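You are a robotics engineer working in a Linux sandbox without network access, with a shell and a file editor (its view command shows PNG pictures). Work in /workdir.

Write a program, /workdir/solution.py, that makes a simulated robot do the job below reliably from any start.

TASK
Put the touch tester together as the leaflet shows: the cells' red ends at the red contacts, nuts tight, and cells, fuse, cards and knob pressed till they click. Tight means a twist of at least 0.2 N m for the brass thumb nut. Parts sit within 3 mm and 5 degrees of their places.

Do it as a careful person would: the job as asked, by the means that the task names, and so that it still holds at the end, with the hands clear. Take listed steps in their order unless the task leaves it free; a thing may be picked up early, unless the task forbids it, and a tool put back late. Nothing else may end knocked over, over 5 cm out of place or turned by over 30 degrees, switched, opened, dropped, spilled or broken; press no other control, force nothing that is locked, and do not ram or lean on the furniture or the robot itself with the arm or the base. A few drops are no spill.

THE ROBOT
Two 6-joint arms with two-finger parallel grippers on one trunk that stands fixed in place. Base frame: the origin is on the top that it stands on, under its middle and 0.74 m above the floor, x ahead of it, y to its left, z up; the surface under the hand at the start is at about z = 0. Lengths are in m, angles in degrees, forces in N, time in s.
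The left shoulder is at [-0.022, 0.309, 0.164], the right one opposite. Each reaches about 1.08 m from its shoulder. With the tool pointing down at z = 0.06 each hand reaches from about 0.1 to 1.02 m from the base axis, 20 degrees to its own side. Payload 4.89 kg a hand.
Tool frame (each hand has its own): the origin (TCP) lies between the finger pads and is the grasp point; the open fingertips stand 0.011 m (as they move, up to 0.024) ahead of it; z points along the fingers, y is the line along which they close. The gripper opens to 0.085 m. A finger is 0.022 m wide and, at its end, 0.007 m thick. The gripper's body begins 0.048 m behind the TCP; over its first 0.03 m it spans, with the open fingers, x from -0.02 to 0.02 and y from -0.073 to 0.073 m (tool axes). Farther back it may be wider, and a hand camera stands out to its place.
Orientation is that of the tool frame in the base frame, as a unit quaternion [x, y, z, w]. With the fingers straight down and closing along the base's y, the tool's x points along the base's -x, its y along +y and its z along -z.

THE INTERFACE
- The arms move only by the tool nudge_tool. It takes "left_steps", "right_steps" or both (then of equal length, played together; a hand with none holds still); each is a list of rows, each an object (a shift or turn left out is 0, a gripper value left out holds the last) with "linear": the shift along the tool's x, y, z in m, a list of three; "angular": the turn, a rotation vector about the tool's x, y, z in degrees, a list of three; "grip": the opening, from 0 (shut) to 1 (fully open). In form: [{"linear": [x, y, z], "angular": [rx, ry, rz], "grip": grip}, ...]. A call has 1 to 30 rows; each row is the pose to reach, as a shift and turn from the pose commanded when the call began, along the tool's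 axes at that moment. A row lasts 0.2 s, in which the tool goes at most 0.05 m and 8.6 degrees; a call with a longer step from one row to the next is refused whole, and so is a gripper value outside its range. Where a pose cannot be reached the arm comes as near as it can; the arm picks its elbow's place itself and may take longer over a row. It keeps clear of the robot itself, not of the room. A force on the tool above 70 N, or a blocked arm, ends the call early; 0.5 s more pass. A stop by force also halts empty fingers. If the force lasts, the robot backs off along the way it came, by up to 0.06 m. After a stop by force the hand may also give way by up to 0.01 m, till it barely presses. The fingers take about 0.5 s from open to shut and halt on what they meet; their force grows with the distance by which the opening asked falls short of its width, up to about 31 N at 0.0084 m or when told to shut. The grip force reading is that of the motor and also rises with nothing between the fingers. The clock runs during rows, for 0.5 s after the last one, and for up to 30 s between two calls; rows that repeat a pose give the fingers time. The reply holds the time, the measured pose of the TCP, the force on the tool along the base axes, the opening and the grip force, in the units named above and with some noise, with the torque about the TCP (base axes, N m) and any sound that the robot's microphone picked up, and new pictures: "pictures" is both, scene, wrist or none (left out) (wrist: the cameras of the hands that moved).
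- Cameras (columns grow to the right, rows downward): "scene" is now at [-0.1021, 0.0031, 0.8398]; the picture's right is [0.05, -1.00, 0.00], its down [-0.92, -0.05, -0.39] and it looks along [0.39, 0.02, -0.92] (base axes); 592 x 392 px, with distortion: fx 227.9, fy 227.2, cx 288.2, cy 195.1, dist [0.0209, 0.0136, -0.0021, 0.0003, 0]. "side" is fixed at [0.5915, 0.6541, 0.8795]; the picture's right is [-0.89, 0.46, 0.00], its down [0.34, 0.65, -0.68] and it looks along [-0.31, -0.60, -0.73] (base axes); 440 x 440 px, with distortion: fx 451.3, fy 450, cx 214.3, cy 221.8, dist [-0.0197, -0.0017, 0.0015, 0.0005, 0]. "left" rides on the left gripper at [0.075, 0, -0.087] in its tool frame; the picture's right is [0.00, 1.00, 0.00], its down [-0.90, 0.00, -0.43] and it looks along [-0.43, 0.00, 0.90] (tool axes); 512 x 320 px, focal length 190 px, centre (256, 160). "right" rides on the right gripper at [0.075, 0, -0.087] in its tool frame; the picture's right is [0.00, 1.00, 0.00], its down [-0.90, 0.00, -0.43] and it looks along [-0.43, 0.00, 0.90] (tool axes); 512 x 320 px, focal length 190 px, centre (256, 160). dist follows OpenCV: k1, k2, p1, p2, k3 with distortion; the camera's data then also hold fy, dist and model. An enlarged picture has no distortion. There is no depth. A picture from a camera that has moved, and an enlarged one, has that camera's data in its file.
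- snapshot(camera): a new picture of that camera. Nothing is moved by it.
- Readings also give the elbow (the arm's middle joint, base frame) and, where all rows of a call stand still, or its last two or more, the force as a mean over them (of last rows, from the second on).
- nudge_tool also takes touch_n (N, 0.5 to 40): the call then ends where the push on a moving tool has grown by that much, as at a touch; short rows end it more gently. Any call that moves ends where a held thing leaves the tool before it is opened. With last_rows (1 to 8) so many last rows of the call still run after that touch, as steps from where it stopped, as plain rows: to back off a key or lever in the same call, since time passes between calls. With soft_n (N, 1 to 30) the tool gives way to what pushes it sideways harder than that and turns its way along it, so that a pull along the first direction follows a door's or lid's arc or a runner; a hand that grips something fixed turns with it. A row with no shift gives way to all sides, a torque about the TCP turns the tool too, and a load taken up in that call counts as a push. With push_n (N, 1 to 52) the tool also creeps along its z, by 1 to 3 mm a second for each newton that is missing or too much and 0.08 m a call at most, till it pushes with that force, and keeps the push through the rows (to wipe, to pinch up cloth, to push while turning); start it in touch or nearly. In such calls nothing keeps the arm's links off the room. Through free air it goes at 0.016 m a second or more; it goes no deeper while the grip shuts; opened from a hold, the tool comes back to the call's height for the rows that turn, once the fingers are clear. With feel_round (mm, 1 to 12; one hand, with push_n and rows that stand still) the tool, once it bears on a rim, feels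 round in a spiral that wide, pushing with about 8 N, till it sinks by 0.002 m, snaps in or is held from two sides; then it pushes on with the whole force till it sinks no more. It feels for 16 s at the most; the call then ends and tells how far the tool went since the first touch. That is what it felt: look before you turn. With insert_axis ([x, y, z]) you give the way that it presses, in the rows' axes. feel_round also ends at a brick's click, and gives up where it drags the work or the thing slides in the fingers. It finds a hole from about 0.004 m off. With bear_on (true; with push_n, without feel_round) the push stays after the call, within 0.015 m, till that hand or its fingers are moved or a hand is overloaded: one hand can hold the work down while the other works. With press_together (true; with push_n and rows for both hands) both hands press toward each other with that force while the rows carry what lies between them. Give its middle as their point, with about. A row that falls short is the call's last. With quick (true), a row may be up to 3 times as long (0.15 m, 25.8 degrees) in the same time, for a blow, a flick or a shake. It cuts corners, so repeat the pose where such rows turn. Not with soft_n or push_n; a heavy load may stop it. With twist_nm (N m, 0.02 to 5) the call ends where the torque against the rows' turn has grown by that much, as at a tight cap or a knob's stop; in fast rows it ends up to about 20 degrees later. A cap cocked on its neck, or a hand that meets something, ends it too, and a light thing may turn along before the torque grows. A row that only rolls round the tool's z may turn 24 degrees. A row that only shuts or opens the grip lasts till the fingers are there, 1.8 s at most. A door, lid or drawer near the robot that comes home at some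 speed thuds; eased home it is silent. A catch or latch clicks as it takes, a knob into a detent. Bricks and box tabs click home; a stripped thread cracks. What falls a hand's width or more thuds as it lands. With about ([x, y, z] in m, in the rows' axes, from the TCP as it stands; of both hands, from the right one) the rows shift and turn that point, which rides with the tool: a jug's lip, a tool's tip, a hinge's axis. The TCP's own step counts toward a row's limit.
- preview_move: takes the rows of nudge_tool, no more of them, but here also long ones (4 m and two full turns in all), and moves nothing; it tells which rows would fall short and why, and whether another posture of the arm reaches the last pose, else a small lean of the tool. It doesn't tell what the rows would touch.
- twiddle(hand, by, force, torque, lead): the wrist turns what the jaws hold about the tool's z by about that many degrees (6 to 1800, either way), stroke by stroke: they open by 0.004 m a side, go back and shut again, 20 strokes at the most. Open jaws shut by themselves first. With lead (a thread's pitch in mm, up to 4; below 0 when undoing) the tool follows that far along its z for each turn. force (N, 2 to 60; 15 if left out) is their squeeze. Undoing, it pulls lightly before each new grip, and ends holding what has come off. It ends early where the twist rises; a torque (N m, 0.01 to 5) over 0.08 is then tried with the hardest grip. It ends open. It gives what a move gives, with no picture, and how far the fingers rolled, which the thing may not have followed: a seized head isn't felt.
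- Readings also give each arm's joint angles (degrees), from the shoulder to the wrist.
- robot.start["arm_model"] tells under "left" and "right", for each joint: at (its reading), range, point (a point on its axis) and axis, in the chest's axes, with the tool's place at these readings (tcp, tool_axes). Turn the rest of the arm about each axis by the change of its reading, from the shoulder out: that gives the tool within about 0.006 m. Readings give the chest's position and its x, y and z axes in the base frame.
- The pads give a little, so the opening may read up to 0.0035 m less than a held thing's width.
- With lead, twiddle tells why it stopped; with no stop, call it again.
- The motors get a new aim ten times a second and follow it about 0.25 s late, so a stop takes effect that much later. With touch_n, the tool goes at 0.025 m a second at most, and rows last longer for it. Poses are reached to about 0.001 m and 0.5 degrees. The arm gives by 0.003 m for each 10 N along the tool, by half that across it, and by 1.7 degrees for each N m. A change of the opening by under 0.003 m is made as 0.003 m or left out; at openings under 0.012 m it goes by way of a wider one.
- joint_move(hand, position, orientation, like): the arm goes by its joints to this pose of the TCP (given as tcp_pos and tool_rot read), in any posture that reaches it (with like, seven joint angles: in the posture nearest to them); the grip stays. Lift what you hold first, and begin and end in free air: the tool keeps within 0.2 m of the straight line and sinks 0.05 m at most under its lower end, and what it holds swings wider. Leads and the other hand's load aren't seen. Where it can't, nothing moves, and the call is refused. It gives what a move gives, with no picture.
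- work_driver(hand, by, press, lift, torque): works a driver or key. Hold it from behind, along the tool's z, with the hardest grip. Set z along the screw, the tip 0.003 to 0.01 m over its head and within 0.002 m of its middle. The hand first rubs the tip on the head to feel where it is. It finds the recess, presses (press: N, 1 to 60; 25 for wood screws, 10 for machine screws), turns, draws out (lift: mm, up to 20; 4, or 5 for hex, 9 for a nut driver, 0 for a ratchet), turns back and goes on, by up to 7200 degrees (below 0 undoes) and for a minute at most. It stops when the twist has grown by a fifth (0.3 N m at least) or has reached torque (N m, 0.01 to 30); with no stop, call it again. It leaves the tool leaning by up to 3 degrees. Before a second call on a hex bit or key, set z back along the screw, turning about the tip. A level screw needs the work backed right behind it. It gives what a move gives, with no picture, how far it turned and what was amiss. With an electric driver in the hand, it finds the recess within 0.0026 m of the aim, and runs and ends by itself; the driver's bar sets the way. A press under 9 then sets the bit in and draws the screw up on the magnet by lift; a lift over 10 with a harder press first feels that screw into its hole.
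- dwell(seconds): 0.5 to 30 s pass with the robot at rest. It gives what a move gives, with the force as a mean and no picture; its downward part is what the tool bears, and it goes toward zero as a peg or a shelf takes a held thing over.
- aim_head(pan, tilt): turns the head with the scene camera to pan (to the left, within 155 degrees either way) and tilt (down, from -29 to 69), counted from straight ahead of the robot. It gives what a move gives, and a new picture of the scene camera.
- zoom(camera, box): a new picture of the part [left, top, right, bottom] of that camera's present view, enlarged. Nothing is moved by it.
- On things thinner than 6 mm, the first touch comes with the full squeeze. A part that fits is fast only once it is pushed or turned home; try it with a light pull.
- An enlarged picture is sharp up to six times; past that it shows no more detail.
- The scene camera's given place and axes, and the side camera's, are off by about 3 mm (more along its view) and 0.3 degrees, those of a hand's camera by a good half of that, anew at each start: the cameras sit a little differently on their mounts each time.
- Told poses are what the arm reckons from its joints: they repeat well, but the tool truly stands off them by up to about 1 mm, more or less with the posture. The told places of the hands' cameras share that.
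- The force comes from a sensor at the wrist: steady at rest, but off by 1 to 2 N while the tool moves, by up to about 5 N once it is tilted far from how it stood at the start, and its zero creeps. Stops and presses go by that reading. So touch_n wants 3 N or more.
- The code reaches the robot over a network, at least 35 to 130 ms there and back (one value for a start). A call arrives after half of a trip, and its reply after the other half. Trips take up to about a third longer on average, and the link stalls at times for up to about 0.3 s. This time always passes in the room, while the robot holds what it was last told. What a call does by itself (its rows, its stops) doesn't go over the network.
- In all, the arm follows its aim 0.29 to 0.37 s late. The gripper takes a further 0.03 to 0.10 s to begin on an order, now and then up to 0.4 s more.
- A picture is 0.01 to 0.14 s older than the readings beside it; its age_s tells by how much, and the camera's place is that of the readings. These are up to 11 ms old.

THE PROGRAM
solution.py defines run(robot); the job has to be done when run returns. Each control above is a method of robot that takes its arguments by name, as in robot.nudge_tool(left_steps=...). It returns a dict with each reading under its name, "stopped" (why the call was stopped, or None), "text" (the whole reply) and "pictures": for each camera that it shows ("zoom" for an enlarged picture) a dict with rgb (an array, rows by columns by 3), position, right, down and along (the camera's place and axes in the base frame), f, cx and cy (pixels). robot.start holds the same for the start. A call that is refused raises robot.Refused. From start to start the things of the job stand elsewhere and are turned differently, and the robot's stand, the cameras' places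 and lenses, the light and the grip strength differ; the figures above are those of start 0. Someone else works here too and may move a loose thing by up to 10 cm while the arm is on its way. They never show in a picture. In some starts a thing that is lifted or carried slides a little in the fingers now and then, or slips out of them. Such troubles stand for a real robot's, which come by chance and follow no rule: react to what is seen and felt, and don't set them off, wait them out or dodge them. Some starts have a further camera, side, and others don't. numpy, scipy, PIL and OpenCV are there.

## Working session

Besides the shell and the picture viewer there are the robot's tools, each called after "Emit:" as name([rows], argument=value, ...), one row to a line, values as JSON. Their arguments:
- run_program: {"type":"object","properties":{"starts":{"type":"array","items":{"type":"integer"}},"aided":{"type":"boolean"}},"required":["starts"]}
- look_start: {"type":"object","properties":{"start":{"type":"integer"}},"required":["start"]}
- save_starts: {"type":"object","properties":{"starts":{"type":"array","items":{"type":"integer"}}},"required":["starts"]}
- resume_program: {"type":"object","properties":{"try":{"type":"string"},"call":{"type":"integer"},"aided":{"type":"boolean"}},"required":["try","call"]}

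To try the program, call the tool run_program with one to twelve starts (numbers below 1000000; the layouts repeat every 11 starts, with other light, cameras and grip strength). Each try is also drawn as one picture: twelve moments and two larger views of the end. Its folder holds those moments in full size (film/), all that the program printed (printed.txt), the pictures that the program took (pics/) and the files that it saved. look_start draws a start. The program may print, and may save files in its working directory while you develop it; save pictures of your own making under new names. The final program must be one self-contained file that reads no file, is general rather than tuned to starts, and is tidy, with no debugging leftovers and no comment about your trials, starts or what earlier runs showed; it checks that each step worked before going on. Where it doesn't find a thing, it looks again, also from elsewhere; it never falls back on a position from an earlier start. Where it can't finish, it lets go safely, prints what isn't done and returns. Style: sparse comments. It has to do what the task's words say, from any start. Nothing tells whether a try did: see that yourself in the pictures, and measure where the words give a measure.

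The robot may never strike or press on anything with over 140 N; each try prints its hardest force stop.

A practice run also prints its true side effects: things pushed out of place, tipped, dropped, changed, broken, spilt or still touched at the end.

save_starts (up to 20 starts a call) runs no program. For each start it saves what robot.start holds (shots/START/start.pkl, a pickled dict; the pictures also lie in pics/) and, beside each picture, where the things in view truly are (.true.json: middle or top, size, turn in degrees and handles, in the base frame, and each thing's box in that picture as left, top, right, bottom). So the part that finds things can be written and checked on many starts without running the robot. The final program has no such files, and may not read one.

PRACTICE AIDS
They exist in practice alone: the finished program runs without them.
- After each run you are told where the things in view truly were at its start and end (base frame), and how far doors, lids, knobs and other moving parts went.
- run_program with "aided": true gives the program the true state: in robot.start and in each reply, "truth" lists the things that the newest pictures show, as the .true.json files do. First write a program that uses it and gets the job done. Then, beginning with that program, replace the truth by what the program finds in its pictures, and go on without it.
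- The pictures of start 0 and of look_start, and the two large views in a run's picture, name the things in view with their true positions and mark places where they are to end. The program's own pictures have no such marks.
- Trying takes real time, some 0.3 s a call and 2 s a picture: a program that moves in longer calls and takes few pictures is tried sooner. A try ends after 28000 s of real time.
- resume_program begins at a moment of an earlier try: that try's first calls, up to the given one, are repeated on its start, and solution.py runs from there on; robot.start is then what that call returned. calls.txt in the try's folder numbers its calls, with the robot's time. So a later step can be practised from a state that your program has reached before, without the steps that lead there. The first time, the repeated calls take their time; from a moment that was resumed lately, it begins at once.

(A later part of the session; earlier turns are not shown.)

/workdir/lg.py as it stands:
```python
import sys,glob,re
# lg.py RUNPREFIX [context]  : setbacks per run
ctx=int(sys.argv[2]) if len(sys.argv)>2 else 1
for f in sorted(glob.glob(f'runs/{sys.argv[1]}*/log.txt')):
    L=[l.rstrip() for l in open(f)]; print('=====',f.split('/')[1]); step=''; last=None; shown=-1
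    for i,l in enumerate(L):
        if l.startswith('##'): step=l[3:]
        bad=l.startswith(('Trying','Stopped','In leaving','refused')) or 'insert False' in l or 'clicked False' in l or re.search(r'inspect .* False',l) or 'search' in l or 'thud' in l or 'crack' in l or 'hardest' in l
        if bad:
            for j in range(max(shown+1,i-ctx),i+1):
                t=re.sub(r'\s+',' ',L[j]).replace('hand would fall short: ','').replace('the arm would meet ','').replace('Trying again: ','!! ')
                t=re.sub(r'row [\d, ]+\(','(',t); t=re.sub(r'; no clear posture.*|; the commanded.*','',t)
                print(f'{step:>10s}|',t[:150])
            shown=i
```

Emit:
run_program(starts=[55,56,57,58,59,60,61,62,63,64,65], aided=true)

```text
start 55: the program ran to its end; ended at 1457 s after 748 calls; force stops 0; side effects: none; picture: runs/034_start55/film.png
truly, at the start (base frame, m): touch tester chassis middle [0.29, -0.072, 0.026], turned 2.0 degrees; main board middle [0.388, -0.285, 0.018], turned 83.0 degrees; tester cover middle [0.19, 0.16, 0.014], turned -80.0 degrees; cell middle [0.349, -0.478, 0.009], turned 29.0 degrees; cell middle [0.434, -0.414, 0.009], turned 166.0 degrees; fuse middle [0.158, -0.266, 0.01], turned -22.0 degrees; brass thumb nut middle [0.171, 0.34, 0.007], turned 112.0 degrees; brass thumb nut middle [0.262, 0.338, 0.007], turned 140.0 degrees; red model card middle [0.308, -0.242, 0.026], turned -90.0 degrees; blue model card middle [0.308, -0.338, 0.026], turned -90.0 degrees; yellow model card middle [0.308, -0.306, 0.026], turned -90.0 degrees; white model card middle [0.308, -0.211, 0.026], turned -90.0 degrees; tester leaflet middle [0.583, -0.031, 0.133], turned -81.0 degrees; sealed ampelvo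 carton middle [0.611, 0.26, 0.051], turned -91.0 degrees; sealed cragfil carton middle [0.617, -0.485, 0.052], turned -92.0 degrees; cell rest middle [0.253, -0.425, 0.007], turned -90.0 degrees
truly, at the end (base frame, m): touch tester chassis middle [0.289, -0.072, 0.026], turned 2.0 degrees; main board middle [0.288, -0.041, 0.034], turned 2.0 degrees; tester cover middle [0.289, -0.072, 0.05], turned 2.0 degrees; cell middle [0.239, -0.125, 0.021], turned 2.0 degrees; cell middle [0.343, -0.122, 0.021], turned 2.0 degrees; brass thumb nut middle [0.202, -0.094, 0.046], turned 89.0 degrees; brass thumb nut middle [0.378, -0.089, 0.046], turned 28.0 degrees; round knob middle [0.348, -0.039, 0.049], turned 142.0 degrees; red model card middle [0.238, -0.043, 0.041], turned 2.0 degrees; blue model card middle [0.267, -0.042, 0.041], turned 1.0 degrees; yellow model card middle [0.294, -0.041, 0.041], turned 2.0 degrees; white model card middle [0.323, -0.04, 0.041], turned 2.0 degrees; sealed ampelvo carton middle [0.615, 0.515, 0.051], turned -90.0 degrees; sealed cragfil carton middle [0.617, -0.485, 0.052], turned -92.0 degrees; sealed cragfil carton middle [0.623, -0.61, 0.052], turned -88.0 degrees; cell rest middle [0.253, -0.425, 0.007], turned -90.0 degrees
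left 0 setbacks 1 real 1527 []

start 56: the program ran to its end; ended at 1344 s after 717 calls; force stops 0; side effects: none; picture: runs/034_start56/film.png
truly, at the start (base frame, m): touch tester chassis middle [0.218, 0.006, 0.026], turned -18.0 degrees; main board middle [0.04, -0.215, 0.028], turned -3.0 degrees; tester cover middle [0.218, 0.249, 0.014], turned -88.0 degrees; cell middle [0.288, -0.458, 0.009], turned -126.0 degrees; cell middle [0.345, -0.406, 0.009], turned 40.0 degrees; fuse middle [0.362, -0.248, 0.003], turned 127.0 degrees; brass thumb nut middle [0.288, 0.418, 0.007], turned -91.0 degrees; brass thumb nut middle [0.24, 0.515, 0.007], turned -4.0 degrees; round knob middle [0.349, 0.426, 0.008], turned -157.0 degrees; red model card middle [0.247, -0.183, 0.026], turned -87.0 degrees; blue model card middle [0.252, -0.278, 0.026], turned -87.0 degrees; yellow model card middle [0.25, -0.246, 0.026], turned -87.0 degrees; white model card middle [0.246, -0.151, 0.026], turned -87.0 degrees; tester leaflet middle [0.514, 0.012, 0.133], turned -104.0 degrees; sealed cragfil carton middle [0.567, -0.435, 0.052], turned -92.0 degrees; sealed cragfil carton middle [0.573, -0.56, 0.052], turned -88.0 degrees
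truly, at the end (base frame, m): touch tester chassis middle [0.217, 0.007, 0.026], turned -18.0 degrees; main board middle [0.226, 0.036, 0.034], turned -18.0 degrees; tester cover middle [0.216, 0.007, 0.05], turned -18.0 degrees; cell middle [0.25, -0.058, 0.021], turned -18.0 degrees; cell middle [0.151, -0.026, 0.021], turned -18.0 degrees; fuse middle [0.201, -0.042, 0.021], turned 162.0 degrees; brass thumb nut middle [0.294, -0.039, 0.046], turned -173.0 degrees; brass thumb nut middle [0.127, 0.016, 0.046], turned -127.0 degrees; round knob middle [0.283, 0.017, 0.049], turned 131.0 degrees; red model card middle [0.178, 0.052, 0.041], turned -18.0 degrees; blue model card middle [0.205, 0.043, 0.041], turned -19.0 degrees; yellow model card middle [0.232, 0.034, 0.041], turned -18.0 degrees; white model card middle [0.258, 0.025, 0.041], turned -17.0 degrees; sealed ampelvo carton middle [0.565, 0.565, 0.051], turned -90.0 degrees; sealed cragfil carton middle [0.573, -0.56, 0.052], turned -88.0 degrees; sealed ampelvo carton middle [0.569, 0.44, 0.051], turned -88.0 degrees
left 0 setbacks 2 real 1420 []

start 57: the program ran to its end; ended at 1356 s after 770 calls; force stops 0; side effects: none; picture: runs/034_start57/film.png
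truly, at the start (base frame, m): touch tester chassis middle [0.308, 0.058, 0.026], turned -82.0 degrees; main board middle [0.083, -0.174, 0.026], turned -84.0 degrees; tester cover middle [0.309, 0.31, 0.014], turned -7.0 degrees; cell middle [0.16, -0.343, 0.009], turned 65.0 degrees; cell middle [0.254, -0.208, 0.009], turned 116.0 degrees; fuse middle [0.293, -0.132, 0.003], turned -85.0 degrees; brass thumb nut middle [0.355, 0.555, 0.007], turned 74.0 degrees; brass thumb nut middle [0.376, 0.473, 0.007], turned 126.0 degrees; round knob middle [0.199, 0.441, 0.008], turned -107.0 degrees; red model card middle [0.387, -0.147, 0.026], turned -82.0 degrees; blue model card middle [0.401, -0.242, 0.026], turned -82.0 degrees; yellow model card middle [0.396, -0.21, 0.026], turned -82.0 degrees; white model card middle [0.382, -0.116, 0.026], turned -82.0 degrees; sealed ampelvo carton middle [0.611, 0.36, 0.051], turned -92.0 degrees; sealed cragfil carton middle [0.621, -0.255, 0.052], turned -89.0 degrees; sealed cragfil carton middle [0.617, -0.385, 0.052], turned -93.0 degrees
truly, at the end (base frame, m): touch tester chassis middle [0.309, 0.059, 0.026], turned -82.0 degrees; main board middle [0.338, 0.063, 0.034], turned -82.0 degrees; tester cover middle [0.308, 0.059, 0.05], turned -82.0 degrees; cell middle [0.25, 0.104, 0.021], turned -82.0 degrees; cell middle [0.264, 0.001, 0.021], turned -82.0 degrees; fuse middle [0.257, 0.052, 0.021], turned -82.0 degrees; brass thumb nut middle [0.301, -0.031, 0.046], turned -38.0 degrees; brass thumb nut middle [0.276, 0.144, 0.046], turned 52.0 degrees; round knob middle [0.346, 0.004, 0.049], turned -166.0 degrees; red model card middle [0.331, 0.113, 0.041], turned -82.0 degrees; blue model card middle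 [0.335, 0.085, 0.041], turned -82.0 degrees; yellow model card middle [0.339, 0.058, 0.041], turned -82.0 degrees; white model card middle [0.343, 0.029, 0.041], turned -82.0 degrees; sealed ampelvo carton middle [0.619, 0.49, 0.051], turned -88.0 degrees; sealed cragfil carton middle [0.623, -0.51, 0.052], turned -88.0 degrees; sealed ampelvo carton middle [0.615, 0.615, 0.051], turned -90.0 degrees
left 0 setbacks 1 real 1436 []

start 58: the program ran to its end; ended at 1386 s after 765 calls; force stops 0; side effects: none; picture: runs/034_start58/film.png
truly, at the start (base frame, m): touch tester chassis middle [0.3, 0.01, 0.026], turned -91.0 degrees; main board middle [0.111, -0.165, 0.018], turned -88.0 degrees; tester cover middle [0.329, 0.267, 0.014], turned -13.0 degrees; cell middle [0.189, -0.377, 0.009], turned 67.0 degrees; cell middle [0.323, -0.445, 0.011], turned -66.0 degrees; fuse middle [0.434, -0.132, 0.003], turned 59.0 degrees; brass thumb nut middle [0.062, 0.19, 0.007], turned 105.0 degrees; brass thumb nut middle [0.22, 0.449, 0.007], turned 23.0 degrees; round knob middle [0.116, 0.317, 0.008], turned 15.0 degrees; red model card middle [0.322, -0.204, 0.026], turned -88.0 degrees; blue model card middle [0.326, -0.3, 0.026], turned -88.0 degrees; yellow model card middle [0.324, -0.268, 0.026], turned -88.0 degrees; white model card middle [0.32, -0.173, 0.026], turned -88.0 degrees; tester leaflet middle [0.574, -0.006, 0.133], turned -89.0 degrees; sealed cragfil carton middle [0.623, -0.56, 0.052], turned -88.0 degrees; sealed cragfil carton middle [0.617, -0.435, 0.052], turned -92.0 degrees
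truly, at the end (base frame, m): touch tester chassis middle [0.299, 0.011, 0.026], turned -91.0 degrees; main board middle [0.329, 0.011, 0.034], turned -91.0 degrees; tester cover middle [0.299, 0.01, 0.05], turned -91.0 degrees; cell middle [0.248, 0.064, 0.021], turned -91.0 degrees; fuse middle [0.247, 0.012, 0.021], turned 89.0 degrees; brass thumb nut middle [0.277, -0.077, 0.046], turned 118.0 degrees; brass thumb nut middle [0.28, 0.099, 0.046], turned -46.0 degrees; round knob middle [0.327, -0.049, 0.049], turned 9.0 degrees; red model card middle [0.33, 0.061, 0.041], turned -91.0 degrees; blue model card middle [0.329, 0.033, 0.041], turned -91.0 degrees; yellow model card middle [0.329, 0.005, 0.041], turned -91.0 degrees; white model card middle [0.328, -0.023, 0.041], turned -91.0 degrees; sealed ampelvo carton middle [0.615, 0.565, 0.051], turned -90.0 degrees; cell rest middle [0.362, -0.388, 0.007], turned -81.0 degrees; sealed cragfil carton middle [0.623, -0.56, 0.052], turned -88.0 degrees; sealed cragfil carton middle [0.617, -0.435, 0.052], turned -92.0 degrees
left 0 setbacks 1 real 1442 []

start 59: the program ran to its end; ended at 15420 s after 2593 calls; force stops 0; side effects: none; picture: runs/034_start59/film.png
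truly, at the start (base frame, m): touch tester chassis middle [0.306, -0.057, 0.026], turned 178.0 degrees; main board middle [0.068, -0.134, 0.028], turned -146.0 degrees; tester cover middle [0.198, 0.223, 0.014], turned -171.0 degrees; cell middle [0.303, -0.42, 0.013], turned -3.0 degrees; cell middle [0.402, -0.4, 0.009], turned 12.0 degrees; fuse middle [0.358, -0.265, 0.003], turned -152.0 degrees; brass thumb nut middle [0.194, 0.394, 0.007], turned -33.0 degrees; brass thumb nut middle [0.319, 0.423, 0.007], turned -95.0 degrees; round knob middle [0.403, 0.342, 0.008], turned 100.0 degrees; red model card middle [0.3, -0.245, 0.026], turned -94.0 degrees; blue model card middle [0.294, -0.34, 0.026], turned -94.0 degrees; yellow model card middle [0.296, -0.308, 0.026], turned -94.0 degrees; white model card middle [0.302, -0.214, 0.026], turned -94.0 degrees; sealed cragfil carton middle [0.617, -0.485, 0.052], turned -92.0 degrees; tester leaflet middle [0.592, -0.062, 0.133], turned -84.0 degrees; sealed cragfil carton middle [0.623, -0.61, 0.052], turned -88.0 degrees
truly, at the end (base frame, m): touch tester chassis middle [0.305, -0.056, 0.026], turned 178.0 degrees; main board middle [0.304, -0.086, 0.034], turned 178.0 degrees; tester cover middle [0.306, -0.056, 0.05], turned 178.0 degrees; cell middle [0.255, -0.002, 0.021], turned 178.0 degrees; cell middle [0.359, -0.006, 0.021], turned 178.0 degrees; fuse middle [0.307, -0.004, 0.021], turned -2.0 degrees; brass thumb nut middle [0.394, -0.039, 0.046], turned -59.0 degrees; round knob middle [0.403, 0.342, 0.008], turned 100.0 degrees; red model card middle [0.3, -0.245, 0.026], turned -94.0 degrees; blue model card middle [0.294, -0.34, 0.026], turned -94.0 degrees; yellow model card middle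 [0.296, -0.308, 0.026], turned -94.0 degrees; white model card middle [0.302, -0.214, 0.026], turned -94.0 degrees; sealed ampelvo carton middle [0.615, 0.515, 0.051], turned -90.0 degrees; sealed cragfil carton middle [0.617, -0.485, 0.052], turned -92.0 degrees; cell rest middle [0.288, -0.42, 0.007], turned -92.0 degrees; sealed cragfil carton middle [0.623, -0.61, 0.052], turned -88.0 degrees
left 7 setbacks 25 real 19308 ['Stopped: the nut could not be fitted. Not fitted: nut, nut, ']

start 60: the program ran to its end; ended at 1471 s after 790 calls; force stops 0; side effects: none; picture: runs/034_start60/film.png
truly, at the start (base frame, m): touch tester chassis middle [0.175, -0.152, 0.026], turned -168.0 degrees; main board middle [0.199, -0.512, 0.031], turned 4.0 degrees; tester cover middle [0.244, 0.132, 0.014], turned -102.0 degrees; cell middle [0.231, -0.612, 0.009], turned 132.0 degrees; cell middle [0.336, -0.578, 0.009], turned 18.0 degrees; fuse middle [0.347, -0.464, 0.003], turned -13.0 degrees; brass thumb nut middle [0.071, 0.237, 0.007], turned 60.0 degrees; brass thumb nut middle [0.32, 0.313, 0.007], turned 165.0 degrees; round knob middle [0.383, 0.223, 0.008], turned 109.0 degrees; red model card middle [0.362, -0.235, 0.026], turned -88.0 degrees; blue model card middle [0.365, -0.331, 0.026], turned -88.0 degrees; yellow model card middle [0.364, -0.299, 0.026], turned -88.0 degrees; white model card middle [0.36, -0.204, 0.026], turned -88.0 degrees; tester leaflet middle [0.531, -0.146, 0.133], turned -88.0 degrees; sealed ampelvo carton middle [0.611, 0.16, 0.051], turned -91.0 degrees; cell rest middle [0.207, -0.525, 0.007], turned -101.0 degrees
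truly, at the end (base frame, m): touch tester chassis middle [0.174, -0.153, 0.026], turned -167.0 degrees; main board middle [0.181, -0.182, 0.034], turned -166.0 degrees; tester cover middle [0.173, -0.153, 0.05], turned -167.0 degrees; cell middle [0.111, -0.114, 0.021], turned -166.0 degrees; cell middle [0.212, -0.09, 0.021], turned -167.0 degrees; fuse middle [0.162, -0.102, 0.021], turned 13.0 degrees; brass thumb nut middle [0.255, -0.113, 0.046], turned 62.0 degrees; brass thumb nut middle [0.084, -0.154, 0.046], turned 136.0 degrees; round knob middle [0.122, -0.196, 0.049], turned 82.0 degrees; red model card middle [0.229, -0.17, 0.041], turned 13.0 degrees; blue model card middle [0.202, -0.177, 0.041], turned 13.0 degrees; yellow model card middle [0.175, -0.183, 0.041], turned 13.0 degrees; white model card middle [0.148, -0.19, 0.041], turned 13.0 degrees; sealed cragfil carton middle [0.617, -0.585, 0.052], turned -92.0 degrees; sealed cragfil carton middle [0.621, -0.455, 0.052], turned -89.0 degrees; sealed ampelvo carton middle [0.615, 0.415, 0.051], turned -90.0 degrees
left 0 setbacks 1 real 1519 []

start 61: the program ran to its end; ended at 753 s after 464 calls; force stops 0; side effects: none; picture: runs/034_start61/film.png
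truly, at the start (base frame, m): touch tester chassis middle [0.296, -0.053, 0.026], turned -100.0 degrees; main board middle [0.087, -0.216, 0.031], turned -170.0 degrees; tester cover middle [0.329, 0.231, 0.014], turned 90.0 degrees; cell middle [0.355, -0.543, 0.009], turned -104.0 degrees; cell middle [0.428, -0.395, 0.009], turned 78.0 degrees; fuse middle [0.385, -0.245, 0.003], turned 77.0 degrees; brass thumb nut middle [0.096, 0.298, 0.007], turned 39.0 degrees; brass thumb nut middle [0.173, 0.187, 0.007], turned -100.0 degrees; round knob middle [0.192, 0.453, 0.008], turned 48.0 degrees; red model card middle [0.308, -0.242, 0.026], turned -90.0 degrees; blue model card middle [0.308, -0.338, 0.026], turned -90.0 degrees; yellow model card middle [0.308, -0.306, 0.026], turned -90.0 degrees; white model card middle [0.308, -0.211, 0.026], turned -90.0 degrees; tester leaflet middle [0.588, -0.051, 0.133], turned -87.0 degrees; sealed cragfil carton middle [0.623, -0.61, 0.052], turned -88.0 degrees; sealed cragfil carton middle [0.617, -0.485, 0.052], turned -92.0 degrees
truly, at the end (base frame, m): touch tester chassis middle [0.297, -0.052, 0.026], turned -102.0 degrees; main board middle [0.326, -0.059, 0.034], turned -101.0 degrees; tester cover middle [0.329, 0.231, 0.014], turned 90.0 degrees; cell middle [0.257, 0.009, 0.021], turned -102.0 degrees; cell middle [0.235, -0.093, 0.021], turned -102.0 degrees; fuse middle [0.311, 0.038, 0.011], turned -12.0 degrees; brass thumb nut middle [0.096, 0.298, 0.007], turned 39.0 degrees; brass thumb nut middle [0.173, 0.187, 0.007], turned -100.0 degrees; round knob middle [0.192, 0.453, 0.008], turned 48.0 degrees; red model card middle [0.308, -0.242, 0.026], turned -90.0 degrees; blue model card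 middle [0.308, -0.338, 0.026], turned -90.0 degrees; yellow model card middle [0.308, -0.306, 0.026], turned -90.0 degrees; white model card middle [0.308, -0.211, 0.026], turned -90.0 degrees; sealed ampelvo carton middle [0.615, 0.515, 0.051], turned -90.0 degrees; sealed cragfil carton middle [0.617, -0.485, 0.052], turned -92.0 degrees; sealed cragfil carton middle [0.623, -0.61, 0.052], turned -88.0 degrees
left 9 setbacks 17 real 894 ['Stopped: the fuse could not be fitted. Not fitted: fuse, cov']

start 62: the program ran to its end; ended at 1739 s after 873 calls; force stops 0; side effects: none; picture: runs/034_start62/film.png
truly, at the start (base frame, m): touch tester chassis middle [0.22, 0.141, 0.026], turned -84.0 degrees; main board middle [0.124, -0.093, 0.025], turned -174.0 degrees; tester cover middle [0.297, 0.407, 0.014], turned 77.0 degrees; cell middle [0.11, -0.201, 0.009], turned 25.0 degrees; cell middle [0.249, -0.305, 0.009], turned -34.0 degrees; fuse middle [0.247, -0.076, 0.008], turned 0.0 degrees; brass thumb nut middle [0.257, 0.572, 0.007], turned 31.0 degrees; brass thumb nut middle [0.339, 0.57, 0.007], turned -79.0 degrees; round knob middle [0.382, 0.62, 0.008], turned 126.0 degrees; red model card middle [0.373, 0.02, 0.026], turned -90.0 degrees; blue model card middle [0.372, -0.076, 0.026], turned -90.0 degrees; yellow model card middle [0.372, -0.044, 0.026], turned -90.0 degrees; white model card middle [0.373, 0.051, 0.026], turned -90.0 degrees; tester leaflet middle [0.531, 0.162, 0.133], turned -87.0 degrees; slotted card holder middle [0.372, -0.013, 0.009], turned -90.0 degrees; sealed cragfil carton middle [0.621, -0.155, 0.052], turned -89.0 degrees
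truly, at the end (base frame, m): touch tester chassis middle [0.216, 0.143, 0.026], turned -83.0 degrees; main board middle [0.246, 0.147, 0.034], turned -83.0 degrees; tester cover middle [0.216, 0.144, 0.05], turned -83.0 degrees; cell middle [0.171, 0.085, 0.021], turned -83.0 degrees; cell middle [0.158, 0.189, 0.021], turned -83.0 degrees; brass thumb nut middle [0.207, 0.053, 0.046], turned -99.0 degrees; brass thumb nut middle [0.186, 0.228, 0.046], turned 166.0 degrees; round knob middle [0.253, 0.087, 0.049], turned 13.0 degrees; red model card middle [0.24, 0.197, 0.041], turned -83.0 degrees; blue model card middle [0.243, 0.169, 0.041], turned -83.0 degrees; yellow model card middle [0.246, 0.141, 0.041], turned -83.0 degrees; white model card middle [0.25, 0.113, 0.041], turned -83.0 degrees; sealed ampelvo carton middle [0.611, 0.46, 0.051], turned -92.0 degrees; sealed ampelvo carton middle [0.619, 0.59, 0.051], turned -88.0 degrees; sealed cragfil carton middle [0.623, -0.41, 0.052], turned -88.0 degrees; sealed ampelvo carton middle [0.615, 0.715, 0.051], turned -90.0 degrees
left 0 setbacks 3 real 1859 []

start 63: the program ran to its end; ended at 787 s after 358 calls; force stops 0; side effects: none; picture: runs/034_start63/film.png
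truly, at the start (base frame, m): touch tester chassis middle [0.229, 0.039, 0.026], turned -10.0 degrees; main board middle [0.096, -0.174, 0.02], turned 117.0 degrees; tester cover middle [0.234, 0.279, 0.014], turned -94.0 degrees; cell middle [0.401, -0.417, 0.009], turned -133.0 degrees; cell middle [0.416, -0.243, 0.009], turned 23.0 degrees; fuse middle [0.383, -0.155, 0.003], turned -159.0 degrees; brass thumb nut middle [0.01, 0.276, 0.007], turned 50.0 degrees; brass thumb nut middle [0.243, 0.55, 0.007], turned -168.0 degrees; round knob middle [0.161, 0.482, 0.008], turned 78.0 degrees; red model card middle [0.308, -0.143, 0.026], turned -90.0 degrees; blue model card middle [0.308, -0.239, 0.026], turned -90.0 degrees; yellow model card middle [0.308, -0.207, 0.026], turned -90.0 degrees; white model card middle [0.308, -0.111, 0.026], turned -90.0 degrees; sealed cragfil carton middle [0.617, -0.385, 0.052], turned -93.0 degrees; tester leaflet middle [0.56, 0.04, 0.133], turned -78.0 degrees; sealed cragfil carton middle [0.621, -0.255, 0.052], turned -89.0 degrees
truly, at the end (base frame, m): touch tester chassis middle [0.229, 0.039, 0.026], turned -10.0 degrees; main board middle [0.234, 0.068, 0.034], turned -10.0 degrees; tester cover middle [0.234, 0.279, 0.014], turned -94.0 degrees; cell middle [0.233, -0.039, 0.017], turned -9.0 degrees; cell middle [0.169, -0.003, 0.021], turned -10.0 degrees; fuse middle [0.383, -0.155, 0.003], turned -159.0 degrees; brass thumb nut middle [0.243, 0.55, 0.007], turned -168.0 degrees; round knob middle [0.161, 0.482, 0.008], turned 78.0 degrees; red model card middle [0.308, -0.143, 0.026], turned -90.0 degrees; blue model card middle [0.308, -0.239, 0.026], turned -90.0 degrees; yellow model card middle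 [0.308, -0.207, 0.026], turned -90.0 degrees; white model card middle [0.308, -0.111, 0.026], turned -90.0 degrees; sealed ampelvo carton middle [0.619, 0.49, 0.051], turned -88.0 degrees; sealed cragfil carton middle [0.623, -0.51, 0.052], turned -88.0 degrees; sealed ampelvo carton middle [0.615, 0.615, 0.051], turned -90.0 degrees; sealed cragfil carton middle [0.617, -0.385, 0.052], turned -93.0 degrees
left 10 setbacks 17 real 1505 ['Stopped: the cell could not be fitted. Not fitted: cell, fus']

start 64: the program ran to its end; ended at 1861 s after 1032 calls; force stops 2, the hardest at 70 N; side effects: none; picture: runs/034_start64/film.png
truly, at the start (base frame, m): touch tester chassis middle [0.257, 0.155, 0.026], turned 81.0 degrees; main board middle [0.142, -0.101, 0.026], turned -10.0 degrees; tester cover middle [0.247, 0.406, 0.014], turned -96.0 degrees; cell middle [0.126, -0.243, 0.013], turned -18.0 degrees; cell middle [0.47, -0.149, 0.009], turned 165.0 degrees; fuse middle [0.378, -0.039, 0.003], turned 79.0 degrees; brass thumb nut middle [0.217, 0.6, 0.007], turned -49.0 degrees; brass thumb nut middle [0.465, 0.462, 0.007], turned -16.0 degrees; round knob middle [0.323, 0.587, 0.008], turned -56.0 degrees; red model card middle [0.308, -0.038, 0.026], turned -84.0 degrees; blue model card middle [0.318, -0.134, 0.026], turned -84.0 degrees; yellow model card middle [0.315, -0.102, 0.026], turned -84.0 degrees; white model card middle [0.305, -0.007, 0.026], turned -84.0 degrees; sealed ampelvo carton middle [0.611, 0.46, 0.051], turned -92.0 degrees; tester leaflet middle [0.559, 0.165, 0.133], turned -94.0 degrees; sealed ampelvo carton middle [0.619, 0.59, 0.051], turned -88.0 degrees
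truly, at the end (base frame, m): touch tester chassis middle [0.257, 0.156, 0.026], turned 81.0 degrees; main board middle [0.228, 0.161, 0.034], turned 81.0 degrees; tester cover middle [0.257, 0.155, 0.05], turned 81.0 degrees; cell middle [0.3, 0.096, 0.021], turned 81.0 degrees; cell middle [0.316, 0.199, 0.021], turned 81.0 degrees; fuse middle [0.308, 0.148, 0.021], turned 81.0 degrees; brass thumb nut middle [0.29, 0.24, 0.046], turned -149.0 degrees; brass thumb nut middle [0.263, 0.066, 0.046], turned -86.0 degrees; round knob middle [0.323, 0.587, 0.008], turned -56.0 degrees; red model card middle [0.218, 0.109, 0.044], turned -99.0 degrees; blue model card middle [0.318, -0.132, 0.026], turned -84.0 degrees; yellow model card middle [0.315, -0.1, 0.026], turned -84.0 degrees; white model card middle [0.305, -0.006, 0.026], turned -84.0 degrees; sealed ampelvo carton middle [0.611, 0.46, 0.051], turned -92.0 degrees; sealed ampelvo carton middle [0.619, 0.59, 0.051], turned -88.0 degrees; sealed cragfil carton middle [0.623, -0.41, 0.052], turned -88.0 degrees
left 5 setbacks 20 real 2177 ['Stopped: the red card could not be fitted. Not fitted: red c']

start 65: the program ran to its end; ended at 1505 s after 792 calls; force stops 0; side effects: none; picture: runs/034_start65/film.png
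truly, at the start (base frame, m): touch tester chassis middle [0.295, -0.161, 0.026], turned -94.0 degrees; main board middle [0.069, -0.584, 0.02], turned 84.0 degrees; tester cover middle [0.224, 0.131, 0.014], turned -110.0 degrees; cell middle [0.301, -0.588, 0.009], turned -41.0 degrees; cell middle [0.471, -0.497, 0.009], turned 83.0 degrees; fuse middle [0.386, -0.306, 0.003], turned -26.0 degrees; brass thumb nut middle [0.209, 0.341, 0.007], turned -160.0 degrees; brass thumb nut middle [0.46, 0.211, 0.007], turned -62.0 degrees; round knob middle [0.168, 0.292, 0.008], turned 54.0 degrees; red model card middle [0.304, -0.35, 0.026], turned -91.0 degrees; blue model card middle [0.303, -0.446, 0.026], turned -91.0 degrees; yellow model card middle [0.304, -0.414, 0.026], turned -91.0 degrees; white model card middle [0.304, -0.319, 0.026], turned -91.0 degrees; tester leaflet middle [0.553, -0.156, 0.133], turned -79.0 degrees; sealed cragfil carton middle [0.621, -0.455, 0.052], turned -89.0 degrees; slotted card holder middle [0.304, -0.382, 0.009], turned -91.0 degrees
truly, at the end (base frame, m): touch tester chassis middle [0.293, -0.161, 0.026], turned -94.0 degrees; main board middle [0.323, -0.163, 0.034], turned -94.0 degrees; tester cover middle [0.294, -0.161, 0.05], turned -94.0 degrees; cell middle [0.245, -0.106, 0.021], turned -94.0 degrees; cell middle [0.238, -0.209, 0.021], turned -94.0 degrees; fuse middle [0.241, -0.157, 0.021], turned 86.0 degrees; brass thumb nut middle [0.279, -0.072, 0.046], turned 147.0 degrees; brass thumb nut middle [0.267, -0.248, 0.046], turned 147.0 degrees; round knob middle [0.318, -0.223, 0.049], turned 162.0 degrees; red model card middle [0.326, -0.113, 0.041], turned -94.0 degrees; blue model card middle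 [0.324, -0.141, 0.041], turned -94.0 degrees; yellow model card middle [0.322, -0.169, 0.041], turned -94.0 degrees; white model card middle [0.32, -0.196, 0.041], turned -94.0 degrees; sealed cragfil carton middle [0.617, -0.585, 0.052], turned -93.0 degrees; sealed cragfil carton middle [0.621, -0.455, 0.052], turned -89.0 degrees; slotted card holder middle [0.304, -0.381, 0.009], turned -90.0 degrees
left 0 setbacks 1 real 1556 []
```

```bash
cd /workdir; python lg.py 034_start5[5-8] 1;  python lg.py 034_start6[025] 1; python lg.py 034_start59 2 | head -90
```

```text
===== 034_start55
     6 nut|  [426] nudge_tool | stopped in (left hand): the held thing left the tool
     6 nut| !! the nut slipped out of the fingers.
     6 nut|  (touch ['[ 0.3 0.2 -0.6] F [-0.4 -1.4 -0.3]', '[ 0.3 -0.3 0.1] F [-0.5 -0.1 -2.2]'] w [0.0, 23.9] )
     6 nut|  [440] search nut [273. 302. 7.] up [ 0. -0. -1.] true []
===== 034_start56
   0 board|  [98] inspect board right True [ 42.6 -214.2 11. ] [ 0.5 -7.9 -2.6] err [0.1 0.7 0.7]
   0 board| !! there is no way to the board.
   0 board|  [109] inspect board right True [ 42.6 -214.3 11.1] [ 0.7 -7.9 -2.6] err [0.2 0.5 0.9]
   0 board| !! there is no way to the board.
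===== 034_start57
   4 cover|  [339] observe [-0.1 -0.6 8.9] [-0.3 4.3 0.3]
   4 cover| !! the cover does not seem to sit in its seat.
===== 034_start58
   0 board|  [98] inspect board right True [ 111.1 -164. 0. ] [ 0. 0. -88.5] err [ 0.1 1. -0.1]
   0 board| !! the board is no longer where it was.
   0 board|  (touch ['', ''] w [85.2, 52.4] )
   0 board|  [110] inspect board right False [ 111.1 -164. 0. ] [ 0. 0. -88.5] err [20.1 50. -0.1]
   0 board| preview: left (row 12: the other arm; short by 0.042 m and 10.0 degrees; another posture of the arm reaches the last
   0 board|  [119] inspect board left False [ 111.1 -164. 0. ] [ 0. 0. -88.5] err [20.1 50. -0.1]
   0 board|  [133] search board [ 91. -213. 18.] up [-0. 0. 1.] true [([91.0, -214.0, 18.0], -87.0, 0)]
===== 034_start60
     6 nut|  [438] inspect nut left True [319.3 312.6 0. ] [-0. 0. -0.] err [-0.7 -0.4 0. ]
     6 nut| !! the nut did not come between the pads.
     6 nut|  (touch ['[ 0.1 -0.4 0.3] F [-0.5 -0.7 -0.9]', '[0.3 0.3 0.3] F [ 0.1 -0.2 -0.1]'] w [35.1, 39.9] )
     6 nut|  [462] inspect nut left False [320.5 312.6 0. ] [ -0. 0. 149.9] err [-18.5 -51.4 0. ]
     6 nut|  [471] inspect nut right False [320.5 312.6 0. ] [ -0. 0. 149.9] err [-18.5 -51.4 0. ]
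     6 nut|  [486] search nut [338. 364. 7.] up [ 0. -0. 1.] true [([256.0, -113.0, 46.0], 61.0, 0), ([339.0, 364.0, 7.0], 155.0, 0)]
===== 034_start62
    2 cell|  [195] nudge_tool | stopped in (right hand): the held thing left the tool
    2 cell| !! the cell slipped out of the fingers.
    2 cell|  (touch ['[-0.5 0.3 -0.7] F [-0.3 0.1 0.2]', '[-0.4 0.3 -0.2] F [ 0. 0.6 -0.2]'] w [0.0, 0.0] )
    2 cell|  [209] search cell [ 112. -202. 9.] up [0. 0. 1.] true [([112.0, -203.0, 9.0], 25.0, 36), ([163.0, 188.0, 21.0], -84.0, 109)]
    2 cell|  [226] nudge_tool | stopped in (right hand): the held thing left the tool
    2 cell| !! the right arm was stopped on its way: stopped in (right hand): the held thing left the tool
    2 cell|  (touch ['[-0.5 0.3 -0.7] F [-0.3 0.1 0.2]', '[-0.2 0.3 0.1] F [1.3 0.1 0. ]'] w [0.0, 0.0] )
    2 cell|  [240] search cell [ 133. -140. 9.] up [0. 0. 1.] true [([133.0, -140.0, 9.0], 14.0, 36), ([163.0, 188.0, 21.0], -84.0, 109)]
   4 cover|  [395] observe [-0.6 -0.9 8.6] [-0.3 4.4 0.4]
   4 cover| !! the cover does not seem to sit in its seat.
===== 034_start65
    3 fuse|  [246] inspect fuse right True [ 395.3 -310.3 2.3] [-112.8 26.1 112.8] err [ 0.4 0.1 -0.7]
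    3 fuse| !! the fuse did not come between the pads.
    3 fuse|  (touch ['', '[-0.1 -0.1 0.4] F [-0.5 0.2 1. ]'] w [85.3, 32.8] )
    3 fuse|  [264] inspect fuse right False [ 395.3 -310.5 2.3] [-20.5 -88.3 -20.5] err [ 5.4 56.9 -0.7]
    3 fuse|  [273] inspect fuse left False [ 395.3 -310.5 2.3] [-20.5 -88.3 -20.5] err [ 5.4 56.9 -0.7]
    3 fuse|  [288] search fuse [ 382. -363. 4.] up [-0.98 -0. 0.21] true [([381.0, -363.0, 3.0], -27.0, 90)]
===== 034_start59
   0 board|  [103] took right w38.1/37.9 lean 8 c17
   0 board|  [105] nudge_tool | stopped in (right hand): the held thing left the tool
   0 board| !! the right arm was stopped on its way: stopped in (right hand): the held thing left the tool
   0 board|  (touch ['', '[-0.1 -0.1 0.4] F [ 0.7 0.3 -0.1]'] w [85.3, 0.0] )
   0 board|  [119] search board [ 66. -86. 24.] up [0.01 0.18 0.98] true [([65.0, -86.0, 24.0], -133.0, 17)]
    1 cell| ## 1 cell
    1 cell|  [167] inspect cell right True [ 302.7 -419.4 13.1] [ 0. 0.3 -2.9] err [-0.7 0.6 0.1]
    1 cell| !! the fingers met something beside the cell.
    1 cell|  [192] took right w18/18.1 lean 0 c1
    1 cell|  [194] nudge_tool | stopped in (right hand): the held thing left the tool
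    1 cell| !! the right arm was stopped on its way: stopped in (right hand): the held thing left the tool
    1 cell|  (touch ['', '[ 0.3 0.1 -0.4] F [0. 0.7 0. ]'] w [85.3, 0.0] )
    1 cell|  [208] search cell [ 408. -375. 9.] up [-0. -0. 1.] true [([303.0, -420.0, 13.0], -3.0, 9), ([409.0, -375.0, 9.0], 12.0, 72)]
    2 cell| ## 2 cell
    2 cell|  [258] inspect cell right True [ 302.6 -419.5 13.2] [ 0. 0.3 -2.9] err [-0.8 0.5 0.2]
    2 cell| !! the fingers met something beside the cell.
    2 cell|  (touch ['', '[0.3 0. 6.2] F [ 1.2 -1.2 1.4]'] w [85.3, 32.1] )
    2 cell|  [274] inspect cell right True [ 302.8 -419.4 12.9] [ 0. 0.3 -2.9] err [-0.6 0.6 -0.1]
    2 cell| !! the cell did not come between the pads.
    2 cell|  (touch ['', '[-0.2 -0.5 0.5] F [-0.2 -0.4 0.3]'] w [85.3, 38.8] )
    2 cell|  [292] inspect cell right True [ 282.8 -415.9 14.2] [ 0. 0.7 -1.8] err [-1.6 0.2 1.2]
    2 cell| !! the fingers met something beside the cell.
    3 fuse|  [362] took right w19/18.8 lean 0 c15
    3 fuse|  [365] nudge_tool | stopped in (right hand): the held thing left the tool
    3 fuse| !! the right arm was stopped on its way: stopped in (right hand): the held thing left the tool
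    3 fuse|  (touch ['', '[ 0.1 0.2 -0.3] F [ 0.2 0.3 -0.1]'] w [14.0, 0.0] )
    3 fuse|  [379] search fuse [ 365. -239. 2.] up [-1. 0. -0.] true [([365.0, -239.0, 3.0], -102.0, 90)]
    3 fuse|  [409] inspect fuse left True [128.8 23.8 2.3] [-110.2 29.9 110.2] err [ 0.2 -1.2 -0.7]
    3 fuse|  [418] took left w19/18.8 lean 0 c1
    3 fuse|  [421] nudge_tool | heard: thud / stopped in (left hand): the held thing left the tool
    3 fuse| !! the left arm was stopped on its way: stopped in (left hand): the held thing left the tool
    3 fuse|  (touch ['[ 0.6 -0. 0.2] F [-0.3 0.7 0.3]', '[-244.8 269.4 0.3] F [0.6 0.3 3.2]'] w [0.0, 13.6] )
    3 fuse|  [435] search fuse [265. 62. 2.] up [-1. -0. 0.] true [([265.0, 61.0, 3.0], 76.0, 90)]
     5 nut|  [550] inspect nut left True [194.3 395.1 0. ] [ 0. 0. -2.6] err [0.3 1.1 0. ]
     5 nut|  [560] took left w25.4/24.8 lean 30 c27
     5 nut|  [562] nudge_tool | heard: thud / stopped in (left hand): the held thing left the tool
     5 nut| !! the left arm was stopped on its way: stopped in (left hand): the held thing left the tool
     5 nut|  (touch ['[-0.1 0.1 -0.6] F [1. 1.1 0.1]', '[ 0.1 -0.4 -1.1] F [ 0. -0.4 -0.3]'] w [0.0, 27.6] )
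     5 nut|  [576] search nut [454. 35. 5.] up [ 0. -0.2 0.98] true [([454.0, 35.0, 7.0], -51.0, 180), ([319.0, 423.0, 7.0], -95.0, 0)]
     5 nut|  [734] observe [-0.7 0.7 -4.1] [0.1 0.2 2.3]
     5 nut|  [738] twiddle | fingers rolled: 900.0 / strokes: 6
     5 nut| !! the nut has not come tight on the cover.
     5 nut|  [866] observe [-0.8 -0. -4.1] [-0. 0.1 2.2]
     5 nut|  [870] twiddle | fingers rolled: 900.0 / strokes: 6
     5 nut| !! the nut has not come tight on the cover.
     5 nut|  [998] observe [-0.4 0.8 -4.4] [-0.3 0.6 2.8]
     5 nut|  [1002] twiddle | fingers rolled: 900.0 / strokes: 6
     5 nut| !! the nut has not come tight on the cover.
     5 nut|  [1130] observe [-0.5 0.3 -4.3] [-0.2 0.3 0.6]
     5 nut|  [1134] twiddle | fingers rolled: 900.0 / strokes: 6
     5 nut| !! the nut has not come tight on the cover.
     5 nut|  [1262] observe [-0.1 0.6 -4.2] [-0.2 0.3 2.8]
     5 nut|  [1266] twiddle | fingers rolled: 900.0 / strokes: 6
     5 nut| !! the nut has not come tight on the cover.
     5 nut|  [1393] observe [ 0.8 0.6 -4. ] [-0.1 -0.1 0.8]
     5 nut|  [1397] twiddle | fingers rolled: 900.0 / strokes: 6
     5 nut| !! the nut has not come tight on the cover.
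     5 nut|  [1525] observe [ 0.4 0.9 -3.9] [-0. -0.1 3.6]
     5 nut|  [1529] twiddle | fingers rolled: 900.0 / strokes: 6
     5 nut| !! the nut has not come tight on the cover.
     5 nut|  [1657] observe [-0. 0.5 -4.1] [-0. -0. 2.7]
     5 nut|  [1661] twiddle | fingers rolled: 900.0 / strokes: 6
     5 nut| !! the nut has not come tight on the cover.
     5 nut|  [1789] observe [ 0.7 0.8 -4.4] [-0.2 0.3 1.9]
     5 nut|  [1793] twiddle | fingers rolled: 900.0 / strokes: 6
     5 nut| !! the nut has not come tight on the cover.
     5 nut|  [1921] observe [ 0.6 1.2 -4.3] [-0.1 0.2 1.8]
     5 nut|  [1925] twiddle | fingers rolled: 900.0 / strokes: 6
     5 nut| !! the nut has not come tight on the cover.
     5 nut|  [2053] observe [ 0.4 0.8 -4.1] [-0.2 0. 4.1]
     5 nut|  [2057] twiddle | fingers rolled: 900.0 / strokes: 6
     5 nut| !! the nut has not come tight on the cover.
     5 nut|  [2185] observe [ 0.3 0.1 -4. ] [-0.2 -0.1 2.6]
     5 nut|  [2189] twiddle | fingers rolled: 900.0 / strokes: 6
     5 nut| !! the nut has not come tight on the cover.
     5 nut|  [2317] observe [ 0.1 1. -4.1] [-0.2 -0.1 2.7]
     5 nut|  [2321] twiddle | fingers rolled: 900.0 / strokes: 6
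     5 nut| !! the nut has not come tight on the cover.
     5 nut|  [2449] observe [ 0.9 0.9 -3.7] [-0.2 -0.2 4.1]
     5 nut|  [2453] twiddle | fingers rolled: 900.0 / strokes: 6
     5 nut| !! the nut has not come tight on the cover.
     5 nut|  [2581] observe [ 0.5 0.2 -3.7] [-0. -0. 3.]
     5 nut|  [2585] twiddle | fingers rolled: 900.0 / strokes: 6
     5 nut| !! the nut has not come tight on the cover.
     5 nut|  (touch ['[-0.1 0.1 -0.6] F [1. 1.1 0.1]', '[ 0.3 -0.1 -0.1] F [-0.2 -2.2 1. ]'] w [0.0, 37.7] )
     5 nut| Stopped: the nut could not be fitted. Not fitted: nut, nut, red card, blue card, yellow card, white card, knob.
```

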